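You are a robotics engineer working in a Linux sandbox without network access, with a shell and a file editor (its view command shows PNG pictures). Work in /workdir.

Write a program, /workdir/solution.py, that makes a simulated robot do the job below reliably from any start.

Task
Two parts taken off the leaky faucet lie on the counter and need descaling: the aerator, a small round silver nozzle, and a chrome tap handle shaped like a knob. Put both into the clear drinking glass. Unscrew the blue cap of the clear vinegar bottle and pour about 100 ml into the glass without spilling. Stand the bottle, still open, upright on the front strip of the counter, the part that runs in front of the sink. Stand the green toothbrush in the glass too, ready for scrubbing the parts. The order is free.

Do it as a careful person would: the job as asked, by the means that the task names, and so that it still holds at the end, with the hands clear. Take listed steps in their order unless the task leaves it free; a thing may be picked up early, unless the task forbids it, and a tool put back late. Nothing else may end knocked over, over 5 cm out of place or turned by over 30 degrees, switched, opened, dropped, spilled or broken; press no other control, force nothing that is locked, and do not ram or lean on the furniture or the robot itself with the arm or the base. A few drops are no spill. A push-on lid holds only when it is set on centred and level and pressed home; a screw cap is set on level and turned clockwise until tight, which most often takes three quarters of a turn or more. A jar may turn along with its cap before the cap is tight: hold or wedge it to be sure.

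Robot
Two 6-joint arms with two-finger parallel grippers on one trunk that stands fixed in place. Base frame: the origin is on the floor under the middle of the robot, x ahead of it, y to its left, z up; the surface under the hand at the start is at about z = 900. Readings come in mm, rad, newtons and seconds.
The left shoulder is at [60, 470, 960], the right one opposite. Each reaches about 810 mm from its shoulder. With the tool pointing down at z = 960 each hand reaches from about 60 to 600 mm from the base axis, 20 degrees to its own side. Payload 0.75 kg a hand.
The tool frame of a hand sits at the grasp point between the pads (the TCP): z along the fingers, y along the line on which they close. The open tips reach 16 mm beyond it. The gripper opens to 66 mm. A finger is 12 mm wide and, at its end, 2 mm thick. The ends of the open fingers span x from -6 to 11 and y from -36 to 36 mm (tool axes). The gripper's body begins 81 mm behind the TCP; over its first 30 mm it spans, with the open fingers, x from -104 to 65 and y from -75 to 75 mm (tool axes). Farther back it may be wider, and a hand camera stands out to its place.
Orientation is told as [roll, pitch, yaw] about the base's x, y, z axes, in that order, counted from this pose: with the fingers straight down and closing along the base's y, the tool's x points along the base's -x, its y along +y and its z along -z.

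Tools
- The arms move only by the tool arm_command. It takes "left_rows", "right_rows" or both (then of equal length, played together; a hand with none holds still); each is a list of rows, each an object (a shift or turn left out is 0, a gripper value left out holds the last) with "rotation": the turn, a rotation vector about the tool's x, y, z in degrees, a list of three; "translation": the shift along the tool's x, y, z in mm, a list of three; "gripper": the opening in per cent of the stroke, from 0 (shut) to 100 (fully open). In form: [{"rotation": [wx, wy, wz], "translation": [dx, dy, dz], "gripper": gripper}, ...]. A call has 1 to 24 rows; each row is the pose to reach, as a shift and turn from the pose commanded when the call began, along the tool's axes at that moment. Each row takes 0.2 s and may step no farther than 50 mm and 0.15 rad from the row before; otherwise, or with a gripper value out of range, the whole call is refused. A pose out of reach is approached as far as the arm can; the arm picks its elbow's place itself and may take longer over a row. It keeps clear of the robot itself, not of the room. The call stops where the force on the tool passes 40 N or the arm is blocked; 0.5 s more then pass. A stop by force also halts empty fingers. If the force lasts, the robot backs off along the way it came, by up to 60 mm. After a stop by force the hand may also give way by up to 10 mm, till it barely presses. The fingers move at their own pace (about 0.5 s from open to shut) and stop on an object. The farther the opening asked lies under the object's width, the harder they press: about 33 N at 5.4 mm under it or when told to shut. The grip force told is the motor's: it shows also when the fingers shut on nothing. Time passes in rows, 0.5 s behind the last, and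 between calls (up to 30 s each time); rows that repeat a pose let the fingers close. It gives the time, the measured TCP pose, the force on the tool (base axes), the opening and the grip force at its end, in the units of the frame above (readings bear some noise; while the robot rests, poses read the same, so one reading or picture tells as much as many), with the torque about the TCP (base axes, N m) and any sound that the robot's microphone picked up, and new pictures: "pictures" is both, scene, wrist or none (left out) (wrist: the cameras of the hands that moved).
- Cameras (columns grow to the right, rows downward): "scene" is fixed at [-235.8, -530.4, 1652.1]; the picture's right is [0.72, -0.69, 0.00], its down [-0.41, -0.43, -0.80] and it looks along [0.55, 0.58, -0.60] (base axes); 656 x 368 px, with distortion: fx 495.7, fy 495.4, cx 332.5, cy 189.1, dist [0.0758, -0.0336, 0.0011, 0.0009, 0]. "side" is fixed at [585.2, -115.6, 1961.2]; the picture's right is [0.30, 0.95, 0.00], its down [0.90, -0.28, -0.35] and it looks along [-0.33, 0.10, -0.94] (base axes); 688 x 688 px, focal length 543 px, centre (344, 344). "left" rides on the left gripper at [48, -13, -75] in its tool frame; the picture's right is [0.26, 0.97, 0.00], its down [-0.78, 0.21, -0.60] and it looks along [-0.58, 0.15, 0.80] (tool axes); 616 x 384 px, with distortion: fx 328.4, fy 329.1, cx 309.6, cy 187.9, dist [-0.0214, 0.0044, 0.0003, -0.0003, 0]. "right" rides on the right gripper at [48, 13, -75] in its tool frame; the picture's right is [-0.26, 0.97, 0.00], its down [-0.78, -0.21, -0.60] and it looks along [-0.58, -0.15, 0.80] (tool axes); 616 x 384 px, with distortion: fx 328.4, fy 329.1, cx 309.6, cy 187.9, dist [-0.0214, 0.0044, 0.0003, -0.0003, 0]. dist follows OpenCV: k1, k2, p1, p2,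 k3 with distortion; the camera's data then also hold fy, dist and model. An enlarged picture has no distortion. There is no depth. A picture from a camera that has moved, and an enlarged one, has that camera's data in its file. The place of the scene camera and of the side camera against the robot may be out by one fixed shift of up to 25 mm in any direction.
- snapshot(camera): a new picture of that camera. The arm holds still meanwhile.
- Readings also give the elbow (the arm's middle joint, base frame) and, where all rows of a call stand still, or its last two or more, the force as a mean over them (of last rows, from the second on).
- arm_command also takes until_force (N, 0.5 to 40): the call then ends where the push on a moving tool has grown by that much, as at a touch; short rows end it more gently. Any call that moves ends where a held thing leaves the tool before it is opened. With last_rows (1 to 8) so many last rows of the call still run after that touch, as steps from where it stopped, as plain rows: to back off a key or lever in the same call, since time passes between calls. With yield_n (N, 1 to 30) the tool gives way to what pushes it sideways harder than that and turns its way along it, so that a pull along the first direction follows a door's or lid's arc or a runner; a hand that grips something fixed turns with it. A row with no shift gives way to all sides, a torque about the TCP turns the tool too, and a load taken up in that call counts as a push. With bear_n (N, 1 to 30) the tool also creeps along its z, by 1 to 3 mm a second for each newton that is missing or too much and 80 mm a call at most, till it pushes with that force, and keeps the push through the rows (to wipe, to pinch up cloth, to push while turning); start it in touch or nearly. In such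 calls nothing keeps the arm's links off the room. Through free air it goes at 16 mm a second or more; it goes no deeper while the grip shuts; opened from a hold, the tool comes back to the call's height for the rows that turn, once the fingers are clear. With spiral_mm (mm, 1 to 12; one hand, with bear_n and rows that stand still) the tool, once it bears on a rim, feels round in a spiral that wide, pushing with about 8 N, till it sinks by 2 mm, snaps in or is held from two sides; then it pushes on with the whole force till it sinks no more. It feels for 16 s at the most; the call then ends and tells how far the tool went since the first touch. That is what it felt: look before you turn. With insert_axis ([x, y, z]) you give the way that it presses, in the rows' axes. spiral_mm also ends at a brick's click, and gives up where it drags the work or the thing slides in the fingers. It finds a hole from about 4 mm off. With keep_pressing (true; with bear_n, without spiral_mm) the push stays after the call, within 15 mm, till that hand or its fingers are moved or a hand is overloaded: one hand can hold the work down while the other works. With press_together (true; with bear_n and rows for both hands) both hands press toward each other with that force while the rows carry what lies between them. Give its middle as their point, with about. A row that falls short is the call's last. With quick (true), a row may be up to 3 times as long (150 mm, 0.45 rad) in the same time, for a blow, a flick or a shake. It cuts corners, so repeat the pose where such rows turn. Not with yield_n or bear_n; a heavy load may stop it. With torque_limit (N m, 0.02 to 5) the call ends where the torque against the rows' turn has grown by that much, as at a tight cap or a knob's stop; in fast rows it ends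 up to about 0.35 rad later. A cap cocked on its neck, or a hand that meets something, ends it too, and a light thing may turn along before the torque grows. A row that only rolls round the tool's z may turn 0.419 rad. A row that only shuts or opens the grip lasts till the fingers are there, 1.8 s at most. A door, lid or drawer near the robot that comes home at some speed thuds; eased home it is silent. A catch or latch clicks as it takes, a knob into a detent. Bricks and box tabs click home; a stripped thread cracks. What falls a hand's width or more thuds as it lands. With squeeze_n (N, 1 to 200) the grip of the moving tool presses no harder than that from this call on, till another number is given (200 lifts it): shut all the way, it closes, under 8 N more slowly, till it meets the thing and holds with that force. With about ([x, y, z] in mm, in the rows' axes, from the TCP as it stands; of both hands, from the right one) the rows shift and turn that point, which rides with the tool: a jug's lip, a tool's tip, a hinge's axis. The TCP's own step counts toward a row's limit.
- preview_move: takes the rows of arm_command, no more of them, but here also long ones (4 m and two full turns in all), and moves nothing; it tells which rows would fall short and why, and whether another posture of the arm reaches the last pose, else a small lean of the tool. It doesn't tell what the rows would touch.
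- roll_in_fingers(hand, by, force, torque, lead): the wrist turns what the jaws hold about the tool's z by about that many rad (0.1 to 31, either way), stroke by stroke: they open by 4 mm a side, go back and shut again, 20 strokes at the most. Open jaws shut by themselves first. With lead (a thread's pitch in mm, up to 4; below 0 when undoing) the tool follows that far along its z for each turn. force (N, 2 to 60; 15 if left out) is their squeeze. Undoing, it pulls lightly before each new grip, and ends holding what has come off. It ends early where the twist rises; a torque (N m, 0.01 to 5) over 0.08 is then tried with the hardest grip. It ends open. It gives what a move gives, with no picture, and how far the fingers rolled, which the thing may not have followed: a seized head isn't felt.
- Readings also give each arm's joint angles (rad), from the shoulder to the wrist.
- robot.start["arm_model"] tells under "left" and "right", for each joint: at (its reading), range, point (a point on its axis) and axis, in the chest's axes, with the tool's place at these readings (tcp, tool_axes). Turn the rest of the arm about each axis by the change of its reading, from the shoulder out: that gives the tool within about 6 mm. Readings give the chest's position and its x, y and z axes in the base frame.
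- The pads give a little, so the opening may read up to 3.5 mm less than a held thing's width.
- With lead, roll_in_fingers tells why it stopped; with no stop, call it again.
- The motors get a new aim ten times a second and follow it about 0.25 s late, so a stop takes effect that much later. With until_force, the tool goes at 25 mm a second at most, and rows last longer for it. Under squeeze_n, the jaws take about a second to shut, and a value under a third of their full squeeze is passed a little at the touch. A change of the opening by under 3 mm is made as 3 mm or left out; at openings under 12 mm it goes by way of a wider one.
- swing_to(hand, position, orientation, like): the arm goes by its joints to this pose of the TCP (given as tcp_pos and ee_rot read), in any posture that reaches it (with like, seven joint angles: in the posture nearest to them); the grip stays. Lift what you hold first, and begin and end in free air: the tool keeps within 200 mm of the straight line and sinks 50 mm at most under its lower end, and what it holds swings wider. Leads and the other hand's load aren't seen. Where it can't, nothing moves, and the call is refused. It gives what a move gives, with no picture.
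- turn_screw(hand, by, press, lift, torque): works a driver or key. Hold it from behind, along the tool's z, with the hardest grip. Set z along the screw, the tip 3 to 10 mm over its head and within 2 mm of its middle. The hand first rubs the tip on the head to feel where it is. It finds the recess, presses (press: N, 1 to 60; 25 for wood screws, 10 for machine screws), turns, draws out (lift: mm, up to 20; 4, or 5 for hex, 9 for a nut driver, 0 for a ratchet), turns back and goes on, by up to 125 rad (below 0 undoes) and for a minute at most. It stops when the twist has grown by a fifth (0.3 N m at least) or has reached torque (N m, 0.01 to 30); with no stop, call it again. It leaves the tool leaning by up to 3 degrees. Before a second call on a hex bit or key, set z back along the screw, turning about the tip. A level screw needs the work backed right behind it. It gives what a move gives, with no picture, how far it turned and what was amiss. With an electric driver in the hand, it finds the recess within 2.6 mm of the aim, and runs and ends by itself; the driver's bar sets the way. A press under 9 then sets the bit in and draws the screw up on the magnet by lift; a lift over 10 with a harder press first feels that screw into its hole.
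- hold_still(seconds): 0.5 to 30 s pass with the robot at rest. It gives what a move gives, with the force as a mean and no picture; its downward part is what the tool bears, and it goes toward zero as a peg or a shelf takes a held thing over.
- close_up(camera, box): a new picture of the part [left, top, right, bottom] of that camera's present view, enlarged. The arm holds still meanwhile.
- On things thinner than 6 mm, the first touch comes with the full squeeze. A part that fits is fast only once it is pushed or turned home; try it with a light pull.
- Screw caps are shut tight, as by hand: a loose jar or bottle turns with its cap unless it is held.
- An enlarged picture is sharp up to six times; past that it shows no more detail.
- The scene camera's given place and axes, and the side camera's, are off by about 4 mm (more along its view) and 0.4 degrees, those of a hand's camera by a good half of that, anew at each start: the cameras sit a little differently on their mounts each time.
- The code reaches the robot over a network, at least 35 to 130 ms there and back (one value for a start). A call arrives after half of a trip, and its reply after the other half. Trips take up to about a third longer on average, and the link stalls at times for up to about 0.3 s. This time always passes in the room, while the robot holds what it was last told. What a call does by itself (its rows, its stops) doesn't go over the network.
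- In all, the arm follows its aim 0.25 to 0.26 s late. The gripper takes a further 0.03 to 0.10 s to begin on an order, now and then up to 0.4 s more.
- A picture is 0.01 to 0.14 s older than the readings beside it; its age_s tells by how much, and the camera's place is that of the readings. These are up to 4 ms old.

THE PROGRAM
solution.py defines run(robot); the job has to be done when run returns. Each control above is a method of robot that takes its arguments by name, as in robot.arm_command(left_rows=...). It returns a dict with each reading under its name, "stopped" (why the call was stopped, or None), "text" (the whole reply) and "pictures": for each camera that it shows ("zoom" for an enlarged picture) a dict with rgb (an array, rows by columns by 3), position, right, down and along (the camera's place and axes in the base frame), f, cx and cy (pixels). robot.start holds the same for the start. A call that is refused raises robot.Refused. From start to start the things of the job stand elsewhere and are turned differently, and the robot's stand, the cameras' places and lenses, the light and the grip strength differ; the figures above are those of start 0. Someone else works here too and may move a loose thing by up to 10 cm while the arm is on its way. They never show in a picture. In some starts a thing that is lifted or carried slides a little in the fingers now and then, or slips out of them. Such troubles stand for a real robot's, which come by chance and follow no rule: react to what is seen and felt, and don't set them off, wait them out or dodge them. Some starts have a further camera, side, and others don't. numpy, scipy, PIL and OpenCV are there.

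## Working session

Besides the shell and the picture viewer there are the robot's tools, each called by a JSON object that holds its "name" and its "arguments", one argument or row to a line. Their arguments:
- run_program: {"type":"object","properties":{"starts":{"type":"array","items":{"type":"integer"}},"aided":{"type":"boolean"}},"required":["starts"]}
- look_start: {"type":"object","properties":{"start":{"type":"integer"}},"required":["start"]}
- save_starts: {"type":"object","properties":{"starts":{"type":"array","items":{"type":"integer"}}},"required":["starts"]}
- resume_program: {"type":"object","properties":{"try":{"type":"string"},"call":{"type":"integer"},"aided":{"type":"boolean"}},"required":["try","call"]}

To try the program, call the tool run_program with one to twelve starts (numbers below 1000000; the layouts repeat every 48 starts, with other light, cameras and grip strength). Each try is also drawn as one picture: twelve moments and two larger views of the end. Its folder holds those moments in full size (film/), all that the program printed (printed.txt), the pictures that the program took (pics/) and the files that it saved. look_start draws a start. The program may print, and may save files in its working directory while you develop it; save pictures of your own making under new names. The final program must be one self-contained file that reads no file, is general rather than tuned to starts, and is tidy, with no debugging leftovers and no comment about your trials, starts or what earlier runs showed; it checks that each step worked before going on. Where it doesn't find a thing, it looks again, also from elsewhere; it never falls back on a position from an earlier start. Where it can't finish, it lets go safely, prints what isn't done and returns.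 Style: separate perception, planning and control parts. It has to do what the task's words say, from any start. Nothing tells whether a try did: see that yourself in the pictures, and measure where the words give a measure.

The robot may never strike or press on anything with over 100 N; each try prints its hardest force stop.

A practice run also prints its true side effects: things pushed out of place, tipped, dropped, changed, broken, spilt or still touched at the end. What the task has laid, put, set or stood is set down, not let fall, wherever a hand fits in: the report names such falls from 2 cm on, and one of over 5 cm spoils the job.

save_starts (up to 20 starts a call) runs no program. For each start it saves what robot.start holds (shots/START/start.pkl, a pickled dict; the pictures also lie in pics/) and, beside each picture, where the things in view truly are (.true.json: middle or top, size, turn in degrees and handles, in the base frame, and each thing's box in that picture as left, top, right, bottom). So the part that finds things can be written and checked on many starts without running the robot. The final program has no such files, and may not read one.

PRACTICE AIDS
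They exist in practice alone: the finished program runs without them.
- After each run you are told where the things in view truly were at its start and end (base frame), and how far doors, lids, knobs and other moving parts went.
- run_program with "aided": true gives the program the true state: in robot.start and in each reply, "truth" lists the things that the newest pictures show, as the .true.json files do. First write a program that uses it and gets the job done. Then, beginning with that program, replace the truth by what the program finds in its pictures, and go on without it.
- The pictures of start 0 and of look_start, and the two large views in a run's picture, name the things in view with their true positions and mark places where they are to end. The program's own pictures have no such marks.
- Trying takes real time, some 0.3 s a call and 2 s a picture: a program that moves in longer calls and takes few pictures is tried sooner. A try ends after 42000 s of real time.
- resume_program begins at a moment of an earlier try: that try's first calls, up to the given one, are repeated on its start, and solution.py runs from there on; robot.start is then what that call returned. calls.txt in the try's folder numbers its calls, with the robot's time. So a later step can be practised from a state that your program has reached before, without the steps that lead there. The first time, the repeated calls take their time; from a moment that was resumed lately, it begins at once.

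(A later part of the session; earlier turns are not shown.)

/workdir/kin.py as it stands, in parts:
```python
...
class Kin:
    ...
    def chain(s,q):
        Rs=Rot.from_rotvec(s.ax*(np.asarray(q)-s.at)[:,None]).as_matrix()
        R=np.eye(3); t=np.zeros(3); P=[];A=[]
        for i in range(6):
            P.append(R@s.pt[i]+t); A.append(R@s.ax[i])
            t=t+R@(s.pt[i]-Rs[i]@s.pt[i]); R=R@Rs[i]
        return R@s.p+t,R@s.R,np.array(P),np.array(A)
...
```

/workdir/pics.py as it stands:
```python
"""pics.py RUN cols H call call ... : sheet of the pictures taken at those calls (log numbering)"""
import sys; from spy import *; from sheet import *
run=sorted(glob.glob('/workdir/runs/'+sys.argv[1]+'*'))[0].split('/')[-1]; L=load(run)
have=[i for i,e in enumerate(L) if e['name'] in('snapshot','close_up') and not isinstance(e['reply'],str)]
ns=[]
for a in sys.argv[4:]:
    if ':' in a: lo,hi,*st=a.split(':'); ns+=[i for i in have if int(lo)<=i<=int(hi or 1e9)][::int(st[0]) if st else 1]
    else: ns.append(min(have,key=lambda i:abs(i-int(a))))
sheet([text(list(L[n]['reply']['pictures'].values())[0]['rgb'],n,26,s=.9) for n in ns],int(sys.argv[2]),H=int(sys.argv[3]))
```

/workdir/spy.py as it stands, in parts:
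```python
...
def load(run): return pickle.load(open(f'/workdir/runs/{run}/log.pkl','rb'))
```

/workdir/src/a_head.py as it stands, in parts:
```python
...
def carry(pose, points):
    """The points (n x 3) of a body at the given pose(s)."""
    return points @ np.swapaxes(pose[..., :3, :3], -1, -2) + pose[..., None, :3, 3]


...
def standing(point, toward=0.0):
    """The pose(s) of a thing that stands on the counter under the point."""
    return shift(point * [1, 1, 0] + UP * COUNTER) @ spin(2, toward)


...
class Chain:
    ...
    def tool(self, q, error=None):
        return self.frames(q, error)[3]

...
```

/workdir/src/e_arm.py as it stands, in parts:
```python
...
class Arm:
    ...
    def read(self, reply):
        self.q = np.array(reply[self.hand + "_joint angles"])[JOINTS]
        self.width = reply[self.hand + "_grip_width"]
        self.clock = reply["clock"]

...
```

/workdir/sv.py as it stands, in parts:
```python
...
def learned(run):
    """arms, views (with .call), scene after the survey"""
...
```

{"name": "run_program", "arguments": {
  "starts": [66,67,13,16,17,20,21,22,24,25]
}}

```text
start 66: the program ran to its end; ended at 628 s after 502 calls; force stops 0; side effects: none; picture: runs/033_start66/film.png
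truly, at the start (base frame, mm): aerator middle [628.0, -374.0, 905.0], turned -122.0 degrees; glass middle [644.0, -103.0, 955.0], turned -109.0 degrees; cold tap handle middle [501.0, -132.0, 924.0], turned -15.0 degrees; vinegar bottle middle [540.0, 54.0, 1009.0], turned -141.0 degrees; counter front strip top [535.0, -150.0, 900.0], turned -90.0 degrees; toothbrush middle [490.0, 301.0, 908.0], turned 63.0 degrees
truly, at the end (base frame, mm): aerator middle [642.0, -96.0, 921.0], turned -108.0 degrees; glass middle [646.0, -103.0, 955.0], turned -109.0 degrees; cold tap handle middle [643.0, -106.0, 945.0], turned 0.0 degrees; vinegar bottle middle [599.0, -265.0, 1009.0], turned -177.0 degrees; counter front strip top [535.0, -150.0, 900.0], turned -90.0 degrees; toothbrush middle [656.0, -96.0, 1010.0], turned -172.0 degrees
truly, parts that move: top left unit drawer slides from 0 (shut) to 495 (open) mm: 0 at the start, 0 to 0 on the way, 0 at the end; second left unit drawer slides from 0 (shut) to 495 (open) mm: 0 at the start, 0 to 0 on the way, 0 at the end; spout outlet turns from 0 (shut) to 0 (open) degrees: 0 at the start, 0 to 0 on the way, 0 at the end; swing spout turns from -60 (shut) to 60 (open) degrees: 17 at the start, 17 to 17 on the way, 17 at the end
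The glass holds about 108 ml. | 2 | The job is done.

start 67: the program ran to its end; ended at 511 s after 428 calls; force stops 0; side effects: none; picture: runs/033_start67/film.png
truly, at the start (base frame, mm): aerator middle [550.0, -110.0, 905.0], turned -14.0 degrees; glass middle [520.0, -190.0, 955.0], turned 174.0 degrees; cold tap handle middle [536.0, -289.0, 924.0], turned -103.0 degrees; vinegar bottle middle [525.0, 180.0, 1009.0], turned 85.0 degrees; counter front strip top [535.0, 50.0, 900.0], turned -90.0 degrees; toothbrush middle [580.0, 322.0, 908.0], turned 65.0 degrees; vinegar bottle cap middle [525.0, 180.0, 1113.0], turned 85.0 degrees
truly, at the end (base frame, mm): aerator middle [550.0, -110.0, 905.0], turned -14.0 degrees; glass middle [520.0, -190.0, 955.0], turned 174.0 degrees; cold tap handle middle [513.0, -191.0, 940.0], turned -135.0 degrees; vinegar bottle middle [460.0, 38.0, 1009.0], turned 66.0 degrees; counter front strip top [535.0, 50.0, 900.0], turned -90.0 degrees; toothbrush middle [536.0, -173.0, 1011.0], turned 115.0 degrees
truly, parts that move: top left unit drawer slides from 0 (shut) to 495 (open) mm: 0 at the start, 0 to 0 on the way, 0 at the end; second left unit drawer slides from 0 (shut) to 495 (open) mm: 0 at the start, 0 to 0 on the way, 0 at the end; left sink cupboard door turns from 0 (shut) to 100 (open) degrees: 0 at the start, 0 to 0 on the way, 0 at the end
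The glass holds about 105 ml. | there is no room to take the aerator. | there is no room to take the aerator. | there is no room to take the aerator. | 6 | Not done: putting the aerator into the glass.

start 13: the program ran to its end; ended at 690 s after 575 calls; force stops 0; side effects: none; picture: runs/033_start13/film.png
truly, at the start (base frame, mm): aerator middle [541.0, -292.0, 905.0], turned -136.0 degrees; glass middle [553.0, -15.0, 955.0], turned 170.0 degrees; cold tap handle middle [508.0, -223.0, 924.0], turned 54.0 degrees; vinegar bottle middle [514.0, 110.0, 1009.0], turned -121.0 degrees; counter front strip top [485.0, -100.0, 900.0], turned -90.0 degrees; toothbrush middle [536.0, 295.0, 908.0], turned 93.0 degrees; scrubbing brush middle [660.0, 455.0, 942.0], turned -87.0 degrees; vinegar bottle cap middle [514.0, 110.0, 1113.0], turned -121.0 degrees
truly, at the end (base frame, mm): aerator middle [568.0, -10.0, 921.0], turned -138.0 degrees; glass middle [553.0, -15.0, 955.0], turned 170.0 degrees; cold tap handle middle [556.0, -19.0, 946.0], turned 108.0 degrees; vinegar bottle middle [558.0, 136.0, 1009.0], turned -116.0 degrees; counter front strip top [485.0, -100.0, 900.0], turned -90.0 degrees; toothbrush middle [529.0, -28.0, 1002.0], turned -111.0 degrees
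truly, parts that move: spout outlet turns from 0 (shut) to 0 (open) degrees: 0 at the start, 0 to 0 on the way, 0 at the end; right sink cupboard door turns from 0 (shut) to 100 (open) degrees: 0 at the start, 0 to 0 on the way, 0 at the end; top left unit drawer slides from 0 (shut) to 495 (open) mm: 0 at the start, 0 to 0 on the way, 0 at the end; second left unit drawer slides from 0 (shut) to 495 (open) mm: 0 at the start, 0 to 0 on the way, 0 at the end
The glass holds about 102 ml. | the toothbrush is not to be seen in the glass. | the toothbrush is nowhere to be seen. | 4 | Not done: standing the toothbrush in the glass.

start 16: the program ran to its end; ended at 478 s after 411 calls; force stops 0; side effects: none; picture: runs/033_start16/film.png
truly, at the start (base frame, mm): aerator middle [420.0, -51.0, 905.0], turned 42.0 degrees; glass middle [417.0, 32.0, 955.0], turned -126.0 degrees; cold tap handle middle [275.0, -102.0, 924.0], turned 162.0 degrees; vinegar bottle middle [381.0, 157.0, 1009.0], turned 114.0 degrees; counter front strip top [385.0, 0.0, 900.0], turned -90.0 degrees; toothbrush middle [407.0, 270.0, 908.0], turned 11.0 degrees; vinegar bottle cap middle [381.0, 157.0, 1113.0], turned 114.0 degrees; scrubbing brush middle [560.0, 533.0, 942.0], turned -87.0 degrees
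truly, at the end (base frame, mm): aerator middle [422.0, 47.0, 921.0], turned 46.0 degrees; glass middle [417.0, 32.0, 955.0], turned -126.0 degrees; cold tap handle middle [412.0, 36.0, 945.0], turned 165.0 degrees; vinegar bottle middle [453.0, 152.0, 1009.0], turned 119.0 degrees; counter front strip top [385.0, 0.0, 900.0], turned -90.0 degrees; toothbrush middle [432.0, 13.0, 1010.0], turned -93.0 degrees
truly, parts that move: right unit drawer slides from 0 (shut) to 495 (open) mm: 0 at the start, 0 to 0 on the way, 0 at the end; left sink cupboard door turns from 0 (shut) to 100 (open) degrees: 0 at the start, 0 to 0 on the way, 0 at the end
The glass holds about 111 ml. | 2 | The job is done.

start 17: the program ran to its end; ended at 489 s after 395 calls; force stops 0; side effects: none; picture: runs/033_start17/film.png
truly, at the start (base frame, mm): aerator middle [370.0, -300.0, 905.0], turned 149.0 degrees; glass middle [403.0, -114.0, 955.0], turned 109.0 degrees; cold tap handle middle [314.0, -117.0, 924.0], turned -65.0 degrees; vinegar bottle middle [413.0, 89.0, 1009.0], turned -15.0 degrees; counter front strip top [385.0, -100.0, 900.0], turned -90.0 degrees; toothbrush middle [434.0, 194.0, 908.0], turned 171.0 degrees; scrubbing brush middle [560.0, 387.0, 942.0], turned -87.0 degrees; vinegar bottle cap middle [413.0, 89.0, 1113.0], turned -15.0 degrees
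truly, at the end (base frame, mm): aerator middle [419.0, -114.0, 921.0], turned 168.0 degrees; glass middle [404.0, -115.0, 955.0], turned 109.0 degrees; cold tap handle middle [404.0, -105.0, 946.0], turned 23.0 degrees; vinegar bottle middle [438.0, 65.0, 1009.0], turned -5.0 degrees; counter front strip top [385.0, -100.0, 900.0], turned -90.0 degrees; toothbrush middle [401.0, -113.0, 1007.0], turned 136.0 degrees
truly, parts that move: spout outlet turns from 0 (shut) to 0 (open) degrees: 0 at the start, 0 to 0 on the way, 0 at the end; right sink cupboard door turns from 0 (shut) to 100 (open) degrees: 0 at the start, 0 to 0 on the way, 0 at the end; left sink cupboard door turns from 0 (shut) to 100 (open) degrees: 0 at the start, 0 to 0 on the way, 0 at the end
The glass holds about 101 ml. | 2 | The job is done.

start 20: the program ran to its end; ended at 531 s after 418 calls; force stops 0; side effects: none; picture: runs/033_start20/film.png
truly, at the start (base frame, mm): aerator middle [498.0, -312.0, 905.0], turned 114.0 degrees; glass middle [575.0, -198.0, 955.0], turned 134.0 degrees; cold tap handle middle [460.0, -132.0, 924.0], turned 133.0 degrees; vinegar bottle middle [555.0, -26.0, 1009.0], turned 112.0 degrees; counter front strip top [485.0, 0.0, 900.0], turned -90.0 degrees; toothbrush middle [490.0, 289.0, 908.0], turned -29.0 degrees; scrubbing brush middle [614.0, 453.0, 942.0], turned -87.0 degrees
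truly, at the end (base frame, mm): aerator middle [571.0, -185.0, 921.0], turned 132.0 degrees; glass middle [575.0, -198.0, 955.0], turned 134.0 degrees; cold tap handle middle [565.0, -201.0, 946.0], turned 156.0 degrees; vinegar bottle middle [553.0, -32.0, 1009.0], turned 143.0 degrees; counter front strip top [485.0, 0.0, 900.0], turned -90.0 degrees; toothbrush middle [589.0, -189.0, 1011.0], turned 175.0 degrees
truly, parts that move: spout outlet turns from 0 (shut) to 0 (open) degrees: 0 at the start, 0 to 0 on the way, 0 at the end; top left unit drawer slides from 0 (shut) to 495 (open) mm: 0 at the start, 0 to 0 on the way, 0 at the end; second left unit drawer slides from 0 (shut) to 495 (open) mm: 0 at the start, 0 to 0 on the way, 0 at the end; right sink cupboard door turns from 0 (shut) to 100 (open) degrees: 0 at the start, 0 to 0 on the way, 0 at the end; left sink cupboard door turns from 0 (shut) to 100 (open) degrees: 0 at the start, 0 to 0 on the way, 0 at the end
The glass holds about 111 ml. | 2 | The job is done.

start 21: the program ran to its end; ended at 673 s after 543 calls; force stops 0; side effects: none; picture: runs/033_start21/film.png
truly, at the start (base frame, mm): aerator middle [360.0, -25.0, 905.0], turned 149.0 degrees; glass middle [457.0, -53.0, 955.0], turned 134.0 degrees; cold tap handle middle [454.0, -151.0, 924.0], turned 166.0 degrees; vinegar bottle middle [422.0, 113.0, 1009.0], turned -91.0 degrees; counter front strip top [385.0, -50.0, 900.0], turned -90.0 degrees; toothbrush middle [499.0, 387.0, 908.0], turned 170.0 degrees; scrubbing brush middle [560.0, 506.0, 942.0], turned -87.0 degrees; vinegar bottle cap middle [422.0, 113.0, 1113.0], turned -91.0 degrees
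truly, at the end (base frame, mm): aerator middle [471.0, -60.0, 921.0], turned 143.0 degrees; glass middle [457.0, -53.0, 955.0], turned 134.0 degrees; cold tap handle middle [457.0, -53.0, 945.0], turned -153.0 degrees; vinegar bottle middle [451.0, 195.0, 1009.0], turned -84.0 degrees; counter front strip top [385.0, -50.0, 900.0], turned -90.0 degrees; toothbrush middle [384.0, 298.0, 908.0], turned -140.0 degrees
truly, parts that move: top left unit drawer slides from 0 (shut) to 495 (open) mm: 0 at the start, 0 to 0 on the way, 0 at the end
The glass holds about 98 ml. | the left arm stopped: stopped in row 6 (left hand): the held thing lef | the left arm stopped: stopped (left hand): the held thing left the too | the left hand has no hold on the toothbrush. | 6 | Not done: standing the toothbrush in the glass.

start 22: the program ran to its end; ended at 481 s after 378 calls; force stops 0; side effects: none; picture: runs/033_start22/film.png
truly, at the start (base frame, mm): aerator middle [528.0, -206.0, 905.0], turned 137.0 degrees; glass middle [506.0, -64.0, 955.0], turned -42.0 degrees; cold tap handle middle [371.0, -301.0, 924.0], turned 80.0 degrees; vinegar bottle middle [482.0, 50.0, 1009.0], turned -72.0 degrees; counter front strip top [435.0, -150.0, 900.0], turned -90.0 degrees; toothbrush middle [389.0, 238.0, 908.0], turned -81.0 degrees; scrubbing brush middle [610.0, 411.0, 942.0], turned -87.0 degrees
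truly, at the end (base frame, mm): aerator middle [514.0, -51.0, 921.0], turned 146.0 degrees; glass middle [506.0, -64.0, 955.0], turned -42.0 degrees; cold tap handle middle [500.0, -64.0, 946.0], turned 68.0 degrees; vinegar bottle middle [358.0, -58.0, 1009.0], turned -84.0 degrees; counter front strip top [435.0, -150.0, 900.0], turned -90.0 degrees; toothbrush middle [515.0, -72.0, 1010.0], turned 113.0 degrees
truly, parts that move: top left unit drawer slides from 0 (shut) to 495 (open) mm: 0 at the start, 0 to 0 on the way, 0 at the end
The glass holds about 102 ml. | 2 | The job is done.

start 24: the program ran to its end; ended at 490 s after 397 calls; force stops 0; side effects: none; picture: runs/033_start24/film.png
truly, at the start (base frame, mm): aerator middle [307.0, -136.0, 905.0], turned 17.0 degrees; glass middle [493.0, -43.0, 955.0], turned -159.0 degrees; cold tap handle middle [377.0, -143.0, 924.0], turned -23.0 degrees; vinegar bottle middle [430.0, 78.0, 1009.0], turned 170.0 degrees; counter front strip top [385.0, -100.0, 900.0], turned -90.0 degrees; toothbrush middle [481.0, 322.0, 908.0], turned -83.0 degrees; scrubbing brush middle [560.0, 461.0, 942.0], turned -87.0 degrees; vinegar bottle cap middle [430.0, 78.0, 1113.0], turned 170.0 degrees
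truly, at the end (base frame, mm): aerator middle [507.0, -40.0, 921.0], turned 30.0 degrees; glass middle [493.0, -43.0, 955.0], turned -159.0 degrees; cold tap handle middle [493.0, -38.0, 946.0], turned -90.0 degrees; vinegar bottle middle [303.0, -4.0, 1009.0], turned 155.0 degrees; counter front strip top [385.0, -100.0, 900.0], turned -90.0 degrees; toothbrush middle [515.0, -32.0, 1002.0], turned 58.0 degrees
truly, parts that move: spout outlet turns from 0 (shut) to 0 (open) degrees: 0 at the start, 0 to 0 on the way, 0 at the end; swing spout turns from -60 (shut) to 60 (open) degrees: 17 at the start, 17 to 17 on the way, 17 at the end; top left unit drawer slides from 0 (shut) to 495 (open) mm: 0 at the start, 0 to 0 on the way, 0 at the end
The glass holds about 113 ml. | 2 | The job is done.

start 25: the program ran to its end; ended at 555 s after 458 calls; force stops 0; side effects: none; picture: runs/033_start25/film.png
truly, at the start (base frame, mm): aerator middle [383.0, -368.0, 905.0], turned 128.0 degrees; glass middle [442.0, -52.0, 955.0], turned 83.0 degrees; cold tap handle middle [280.0, -202.0, 924.0], turned 79.0 degrees; vinegar bottle middle [401.0, 73.0, 1009.0], turned 165.0 degrees; counter front strip top [385.0, -50.0, 900.0], turned -90.0 degrees; toothbrush middle [339.0, 265.0, 908.0], turned 150.0 degrees; scrubbing brush middle [513.0, 403.0, 942.0], turned -87.0 degrees; vinegar bottle cap middle [401.0, 73.0, 1113.0], turned 165.0 degrees
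truly, at the end (base frame, mm): aerator middle [455.0, -44.0, 921.0], turned 143.0 degrees; glass middle [442.0, -52.0, 955.0], turned 83.0 degrees; cold tap handle middle [441.0, -48.0, 945.0], turned 143.0 degrees; vinegar bottle middle [460.0, 133.0, 1009.0], turned 176.0 degrees; counter front strip top [385.0, -50.0, 900.0], turned -90.0 degrees; toothbrush middle [461.0, -67.0, 1011.0], turned -6.0 degrees
truly, parts that move: right unit drawer slides from 0 (shut) to 495 (open) mm: 0 at the start, 0 to 0 on the way, 0 at the end; spout outlet turns from 0 (shut) to 0 (open) degrees: 0 at the start, 0 to 0 on the way, 0 at the end; swing spout turns from -60 (shut) to 60 (open) degrees: 17 at the start, 17 to 17 on the way, 17 at the end; right sink cupboard door turns from 0 (shut) to 100 (open) degrees: 0 at the start, 0 to 0 on the way, 0 at the end; left sink cupboard door turns from 0 (shut) to 100 (open) degrees: 0 at the start, 0 to 0 on the way, 0 at the end
The glass holds about 101 ml. | 2 | The job is done.
```

```bash
cd /workdir && export OMP_NUM_THREADS=1 OPENBLAS_NUM_THREADS=1 && sed -n '/stand_brush/,$p' runs/033_start21/log.txt | grep -v "trim\|look_over\|offer_brush\|bring\|^      #.* swing\|^     #.* follow\|!! take\|!! stand\|PRINT" | sed 's/arr ->//; s/  */ /g' | cut -c1-100 | head -70; ./lg 033_start13 stand_brush | head -16; ./lg 033_start67 "leave bottle" "recover"
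```

```text
#301 stand_brush 
 #301 take toothbrush
 #303 swing R q[-20, -20, 60, 35, 95, 145] -> t=381 miss [-2.6, 0.8, 2.2] w=42.6
 #304 grip L 34 -> t=383 miss [-1.5, 1.2, 1.2] w=33.9
 #306 swing L q[50, -16, 99, 3, 69, 0] -> t=386 miss [0.1, 0.3, 0.7] w=33.9
 #308 swing L q[19, 8, 90, -13, 76, -163] -> t=390 miss [1.3, 0.8, 0.5] w=33.9
 #310 swing L q[18, 21, 70, -12, 81, -166] -> t=392 miss [0.7, 0.1, -0.6] w=33.9
 #311 refine toothbrush -> True P[533, 382, 900] yaw 171
 #312 follow L t=394 miss [1.4, 1.0, 2.6] w=33.9
 #316 refine toothbrush -> True P[534, 382, 900] yaw 171
 #317 follow L t=399 miss [1.2, -0.7, 1.4] w=33.9
 #320 follow L t=403 miss [-0.2, 1.4, -0.3] w=33.9
 #325 sink L 45 -> True t=407 miss [-0.0, -0.2, 4.7] w=33.9
 #327 grip L 16 -> t=410 miss [-0.6, -0.3, -0.5] w=16.0
 #330 sink L 12 2.5 -> True t=412 miss [0.6, -1.1, 4.8] w=15.4
 #332 grip L 0 -> t=414 miss [0.1, -0.5, 0.9] w=6.7
 #333 follow L t=415 miss [-0.6, 0.2, -0.8] w=6.2
 !! follow Setback the left arm stopped: stopped in row 6 (left hand): the held thing left the tool;
#334 recover 
 #336 grip L 19 -> t=420 miss [0.0, 0.0, 0.0] w=19.0
#338 stand_brush 
 #338 take toothbrush
 #338 search toothbrush
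 #392 find toothbrush ( ) -> True P[534, 392, 900] yaw 168
 #393 grip L 34 -> t=489 miss [3.9, 1.8, -2.0] w=33.9
 #395 swing L q[16, 20, 72, -12, 80, -170] -> t=495 miss [0.1, 0.3, -1.2] w=33.9
 #399 refine toothbrush -> True P[533, 393, 900] yaw 168
 #400 follow L t=500 miss [0.7, 1.6, 2.9] w=33.9
 #404 refine toothbrush -> True P[533, 393, 900] yaw 168
 #405 follow L t=505 miss [-0.8, -0.1, 0.6] w=33.9
 #407 follow L t=507 miss [-0.2, 1.1, -0.1] w=33.9
 #413 sink L 45 -> True t=513 miss [0.0, 0.6, 4.6] w=33.6
 #415 grip L 16 -> t=515 miss [-0.3, -0.5, -0.5] w=15.7
 #418 sink L 12 2.5 -> True t=518 miss [-0.3, -0.1, 4.9] w=15.1
 #420 grip L 0 -> t=520 miss [0.5, 0.2, 1.0] w=6.4
 #421 follow L t=521 miss [0.6, 0.4, -0.2] w=6.2
 #422 follow L t=523 miss [0.5, -0.3, 0.2] w=5.9
 #423 grip R 66 -> t=524 miss [3.1, -1.3, -1.1] w=65.5
 !! swing Setback the left arm stopped: stopped (left hand): the held thing left the tool; the comma
 !! watch Setback the left arm stopped: stopped (left hand): the held thing left the tool; the comma
#424 recover 
 #426 grip L 19 -> t=530 miss [0.3, 0.9, 0.4] w=19.0
#428 stand_brush 
 #428 take toothbrush
 #428 search toothbrush
 #476 find toothbrush ( ) -> True P[415, 316, 900] yaw -144
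 #477 grip L 34 -> t=594 miss [-1.9, -0.1, 1.8] w=33.9
 #479 swing L q[7, 6, 94, 17, 80, -136] -> t=600 miss [0.5, 0.1, -1.0] w=33.9
 #483 refine toothbrush -> True P[414, 315, 900] yaw -146
 #484 follow L t=604 miss [-0.3, -0.9, -0.5] w=33.9
 #487 refine toothbrush -> True P[414, 315, 900] yaw -146
 #488 follow L t=609 miss [1.3, 0.6, 0.6] w=33.9
 #492 follow L t=613 miss [1.1, -2.1, 0.2] w=33.9
 #497 sink L 45 -> True t=618 miss [0.5, -0.2, 4.3] w=34.7
 #499 grip L 16 -> t=620 miss [-0.4, 0.1, -0.0] w=16.0
 #502 sink L 12 2.5 -> True t=622 miss [1.1, -0.6, 5.9] w=16.8
 #504 grip L 0 -> t=625 miss [0.7, -0.7, 2.7] w=0.0
#504 recover 
 #506 grip L 19 -> t=628 miss [0.7, -0.7, 2.7] w=19.0
 #508 follow L t=630 miss [1.3, 0.5, 0.1] w=19.0
 #509 follow L t=632 miss [-0.1, 0.8, 0.7] w=19.0
#510 stand_brush 
 #510 take toothbrush
 #511 grip L 34 -> t=634 miss [1.3, 1.8, 1.7] w=33.9
 #513 swing L q[7, 7, 93, 17, 80, -138] -> t=637 miss [1.3, 0.9, 0.1] w=33.9
 #517 refine toothbrush -> True P[412, 318, 900] yaw -140
 #518 follow L t=642 miss [0.6, -0.6, 0.7] w=33.9
 #520 refine toothbrush -> True P[412, 318, 900] yaw -140
 #521 follow L t=646 miss [1.0, 2.1, 0.5] w=33.9
 #525 follow L t=650 miss [-0.2, -0.4, -0.5] w=33.9
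#323 stand_brush
 #323 offer_brush
   #323 take toothbrush
    #333 refine toothbrush -> True P[539, 260, 900] yaw 93
    #335 refine toothbrush -> True P[539, 259, 900] yaw 93
    #371 refine glass -> True P[555, -16, 900]
   #371 watch L 135 -> True
  #375 fit_brush P[528, 0, 1199] P[85, 1, 23] -> (P[90, 0, 20] 0.926)
 #385 probe L P[549, -12, 1061] -> 77.1
 #411 probe L P[509, 15, 1061] -> -1.91
 #419 area_in P[555, -16, 900] 110 -> 5.41
!! stand_brush Setback the toothbrush is not to be seen in the glass
PRINT Setback: the toothbrush is not to be seen in the glass.
#419 recover
#421 stand_brush
 #421 offer_brush
#245 leave bottle
 #247 put R P[481, 68, 1014]
   #268 fit_blue -> ([-21.98, -14.92, 0.74] 0.6)
  #268 refine bottle -> True P[457, 37, 900]
#268 drop aerator
  #268 take aerator
  !! take Setback there is no room to take the aerator
 !! bring Setback there is no room to take the aerator
!! drop Setback there is no room to take the aerator
PRINT Setback: there is no room to take the aerator.
#268 recover
```

```bash
cd /workdir && export OMP_NUM_THREADS=1 OPENBLAS_NUM_THREADS=1 && ./lg 033_start67 uncap "leave bottle" | grep "fit_blue\|put\|glass"; python pics.py 033_start13 3 300 371 375 419 && cp v/a.png v/b.png && python pics.py 033_start21 3 300 316 487 520 && python -c "
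import cv2,numpy as np
cv2.imwrite('v/a.png',np.vstack([cv2.imread('v/b.png'),cv2.imread('v/a.png')]))"; sed -n '/#525 /,/recover/p' runs/033_start21/log.txt | grep "grip\|sink\|!!" | cut -c1-110 | head -5; grep -h -A7 "grip . 16 " runs/033*/log.txt | grep "grip . 0" | grep -o "miss.*" | tr '\n' ';'; ls runs/033_start13/film
```

```text
   #64 fit_blue -> ([0.9, -2.98, 3.19] 0.7)
   #66 fit_blue -> ([0.36, 0.16, 3.0] 0.733)
 #74 put L P[474, -11, 1020]
   #98 fit_blue -> ([0.06, -2.56, 2.38] 0.7)
   #107 fit_blue -> ([1.04, 3.1, 1.48] 0.711)
   #109 fit_blue -> ([-0.17, 0.14, 1.09] 0.733)
 #129 fit_blue -> ([0.04, -3.5, 3.57] 1)
 #134 fit_blue -> ([-0.48, -0.51, 0.99] 0.989)
 #145 put L P[454, 622, 918]
   #181 refine glass -> True P[518, -186, 900]
 #184 fit_blue -> ([-7.03, -10.26, -7.31] 0.6)
  PRINT The glass holds about 105 ml.
    #528 sink L 45 -> True t=652 miss [1.0, -1.1, 4.1] w=34.4
    #530 grip L 16 ->  t=654 miss [-0.3, -0.2, -0.1] w=15.4
    #533 sink L 12 2.5 -> True t=657 miss [1.1, -0.3, 5.8] w=16.5
    #535 grip L 0 ->  t=659 miss [-0.1, -0.2, 3.1] w=0.0
   !! take Setback the left hand has no hold on the toothbrush
miss [-0.4, 0.1, -0.1] w=7.3;miss [-0.0, -0.8, 1.0] w=6.6;miss [0.2, 0.2, 0.0] w=7.2;miss [0.1, -0.5, 0.9] w=6.7;miss [0.5, 0.2, 1.0] w=6.4;miss [0.7, -0.7, 2.7] w=0.0;miss [-0.1, -0.2, 3.1] w=0.0;miss [0.0, 0.0, 0.0] w=7.6;miss [-0.3, -0.2, -0.0] w=6.7;miss [-0.3, 0.3, -0.0] w=8.2;00_0s.png
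01_26s.png
02_62s.png
03_94s.png
04_121s.png
05_155s.png
06_225s.png
07_285s.png
08_356s.png
09_443s.png
10_610s.png
11_690s.png
```

View /workdir/v/a.png

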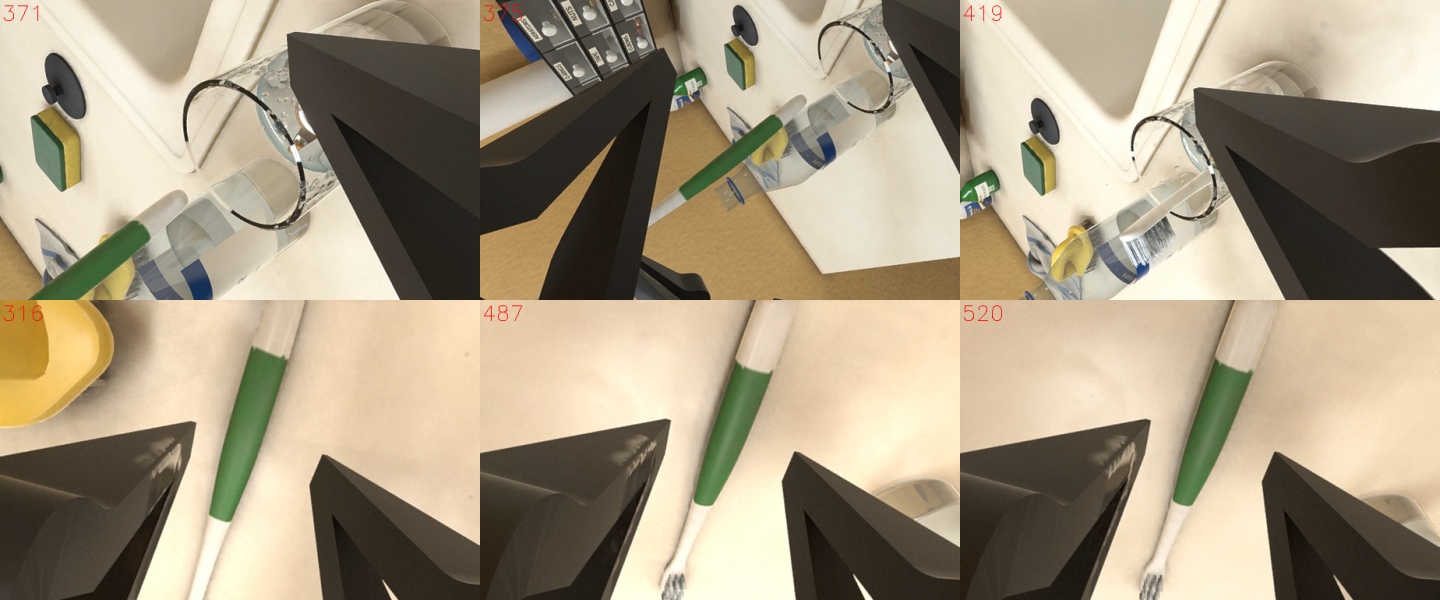

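```bash
cd /workdir && export OMP_NUM_THREADS=1 OPENBLAS_NUM_THREADS=1 && cat > t1.py <<'E'
from sv import *
import re
for R in sorted(glob.glob('runs/03[23]*')):
    R=R[5:]; log=open(f'runs/{R}/log.txt').read(); L=load(R)
    ms=list(re.finditer(r'refine toothbrush -> \w+ P(\[.*?\]) yaw (\S+)((?!refine|hand_over).)*?#(\d+) grip (.) 0 ',log,re.S))
    if not ms: continue
    arms,V,sc=learned(R)
    for m in ms:
        B=standing(np.array(eval(m[1]),float),deg(float(m[2]))); i=int(m[4]); h={'L':'left','R':'right'}[m[5]]; a=arms[h]
        T=lambda j:inv(B)@a.chain.tool(np.array(L[j]['reply'][h+'_joint angles'])[JOINTS])
        tip=lambda j:carry(T(j),np.array([[3,0,16.]]))[0]; P=T(i)
        ws=[L[j]['reply'].get(h+'_grip_width') for j in range(i,i+6) if not isinstance(L[j]['reply'],str)]
        print(R,m[5],'lean %3.0f bank %3.0f skew %3.0f'%(np.degrees(np.arcsin(P[0,2])),np.degrees(np.arcsin(P[2,1])),np.degrees(np.arcsin(P[0,1]))),'tip',tip(i),'z before',np.array([tip(j)[2] for j in range(i-3,i)]),ws[:5])
E
python t1.py
```

```text
Traceback (most recent call last):
  File "/workdir/t1.py", line 9, in <module>
    B=standing(np.array(eval(m[1]),float),deg(float(m[2]))); i=int(m[4]); h={'L':'left','R':'right'}[m[5]]; a=arms[h]
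                        ~~~~^^^^^^
  File "<string>", line 1
    [452, 276, 900] yaw -148
                    ^^^
SyntaxError: invalid syntax
```

```bash
cd /workdir && export OMP_NUM_THREADS=1 OPENBLAS_NUM_THREADS=1 && sed -i 's/P(\\\[\.\*?\\\]) yaw/P(\\[[^\\]]*\\]) yaw/' t1.py && python t1.py
```

```text
032_start10 L lean  -0 bank   0 skew   0 tip [71.4  1.   1.9] z before [1.9 1.9 1.9] [7.2, 7.2, 7.2, 7.2, 6.8]
032_start12 L lean  10 bank   0 skew  -1 tip [84.   1.9  1.9] z before [1.8 1.7 1.2] [8.2, 8.2, 8.2, 8.2, 0.0]
032_start12 L lean  10 bank   0 skew   0 tip [85.2 -0.9  1.4] z before [0.7 1.8 1.7] [8.2, 8.2, 8.2, 8.2, 7.8]
032_start13 L lean  -3 bank -13 skew  11 tip [84.  -1.7  7.6] z before [5.8 5.4 5.4] [0.0, 0.0, 19.0, 19.0, 19.0]
032_start13 L lean  -3 bank -12 skew  11 tip [81.7 -1.1  6.7] z before [5.2 5.4 5.3] [0.0, 0.0, 19.0, 19.0, 19.0]
032_start13 L lean  -3 bank -13 skew  11 tip [83.7 -1.2  7.1] z before [4.7 5.7 5.1] [0.0, 0.0, 19.0, 19.0, 19.0]
032_start13 L lean   7 bank -12 skew  14 tip [83.7 -1.5  8.3] z before [6.3 6.3 6.4] [0.0, 0.0, 19.0, 19.0, 19.0]
032_start15 L lean  10 bank   0 skew  -0 tip [85.2  1.3  2.1] z before [1.9 1.4 2.1] [8.3, 8.3, 8.3, 8.3, 8.3]
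032_start6 L lean  10 bank   0 skew  -0 tip [84.4 -1.3  2.5] z before [2.5 1.9 2. ] [8.3, 8.3, 8.3, 8.3, 8.3]
032_start62 L lean -30 bank   0 skew  -0 tip [-3.5  0.4  4.4] z before [4.4 4.3 4.5] [13.9, 13.9, 13.9, 13.9, 13.9]
032_start62 R lean -11 bank  -0 skew   0 tip [72.2 -1.3  1.1] z before [0.1 0.2 1. ] [5.0, 5.0, 5.0, 5.0, 5.0]
032_start67 L lean   0 bank -12 skew  -0 tip [ 0.  -2.5  6.1] z before [5.4 5.5 5.9] [13.9, 13.9, 13.9, 13.9, 13.9]
032_start71 L lean  10 bank   0 skew  -1 tip [84.   0.7  3.4] z before [2.9 2.8 3. ] [8.1, 8.1, 8.3, 8.3, 8.3]
032_start8 L lean  10 bank   1 skew   0 tip [83.8 -0.3  1.3] z before [1.3 1.3 1.5] [7.8, 7.8, 7.8, 7.8, 7.8]
033_start13 L lean  -3 bank -14 skew  12 tip [84.3 -4.   4.2] z before [3.2 4.3 4.2] [7.3, 7.3, 7.3, 7.3, 7.3]
033_start16 L lean  10 bank -13 skew   2 tip [85.5 -2.8  6.2] z before [5.  5.2 5.2] [6.6, 6.6, 6.6, 6.6, 6.6]
033_start17 L lean -11 bank   0 skew   0 tip [69.3  0.6  2.2] z before [1.8 2.2 2.2] [7.2, 7.2, 7.2, 7.2, 7.0]
033_start20 L lean   0 bank   0 skew  -0 tip [1.7 1.2 1.8] z before [1.5 1.8 1.8] [14.0, 14.0, 14.0, 14.0, 14.0]
033_start21 L lean -11 bank -12 skew  -1 tip [70.5  1.   5.1] z before [4.1 4.2 4.5] [6.7, 6.2, 0.0, 0.0, 19.0]
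033_start21 L lean -11 bank -12 skew  -2 tip [71.2 -1.9  5.2] z before [4.3 4.2 5.1] [6.4, 6.2, 5.9, 5.9, 0.0]
033_start21 L lean   9 bank  13 skew  -2 tip [83.6  3.7  7.7] z before [4.1 4.9 4.3] [0.0, 0.0, 19.0, 19.0, 19.0]
033_start21 L lean  10 bank  13 skew  -2 tip [84.2  4.1  7.7] z before [4.4 4.5 4.5] [0.0, 0.0, 18.8, 18.8, 19.0]
033_start22 L lean   0 bank   0 skew  -1 tip [83.7  2.1  1.2] z before [0.9 1.2 1.2] [7.6, 7.4, 7.4, 7.4, 7.4]
033_start24 L lean  10 bank  12 skew  -2 tip [82.9  0.9  4.4] z before [4.4 4.4 4.4] [6.7, 6.7, 6.7, 6.7, 6.7]
033_start25 L lean  -1 bank   0 skew -13 tip [83.4 -0.1  2.4] z before [2.4 2.4 2.4] [8.2, 8.2, 8.2, 8.2, 8.2]
033_start66 L lean   0 bank  -0 skew   0 tip [ 1.3 -1.4  0.9] z before [1.6 0.9 0.9] [13.8, 13.8, 13.8, 13.8, 13.8]
033_start67 L lean   0 bank -12 skew  -0 tip [ 0.3 -1.6  5.4] z before [5.8 5.4 5.2] [13.9, 13.9, 13.9, 13.9, 13.9]
```

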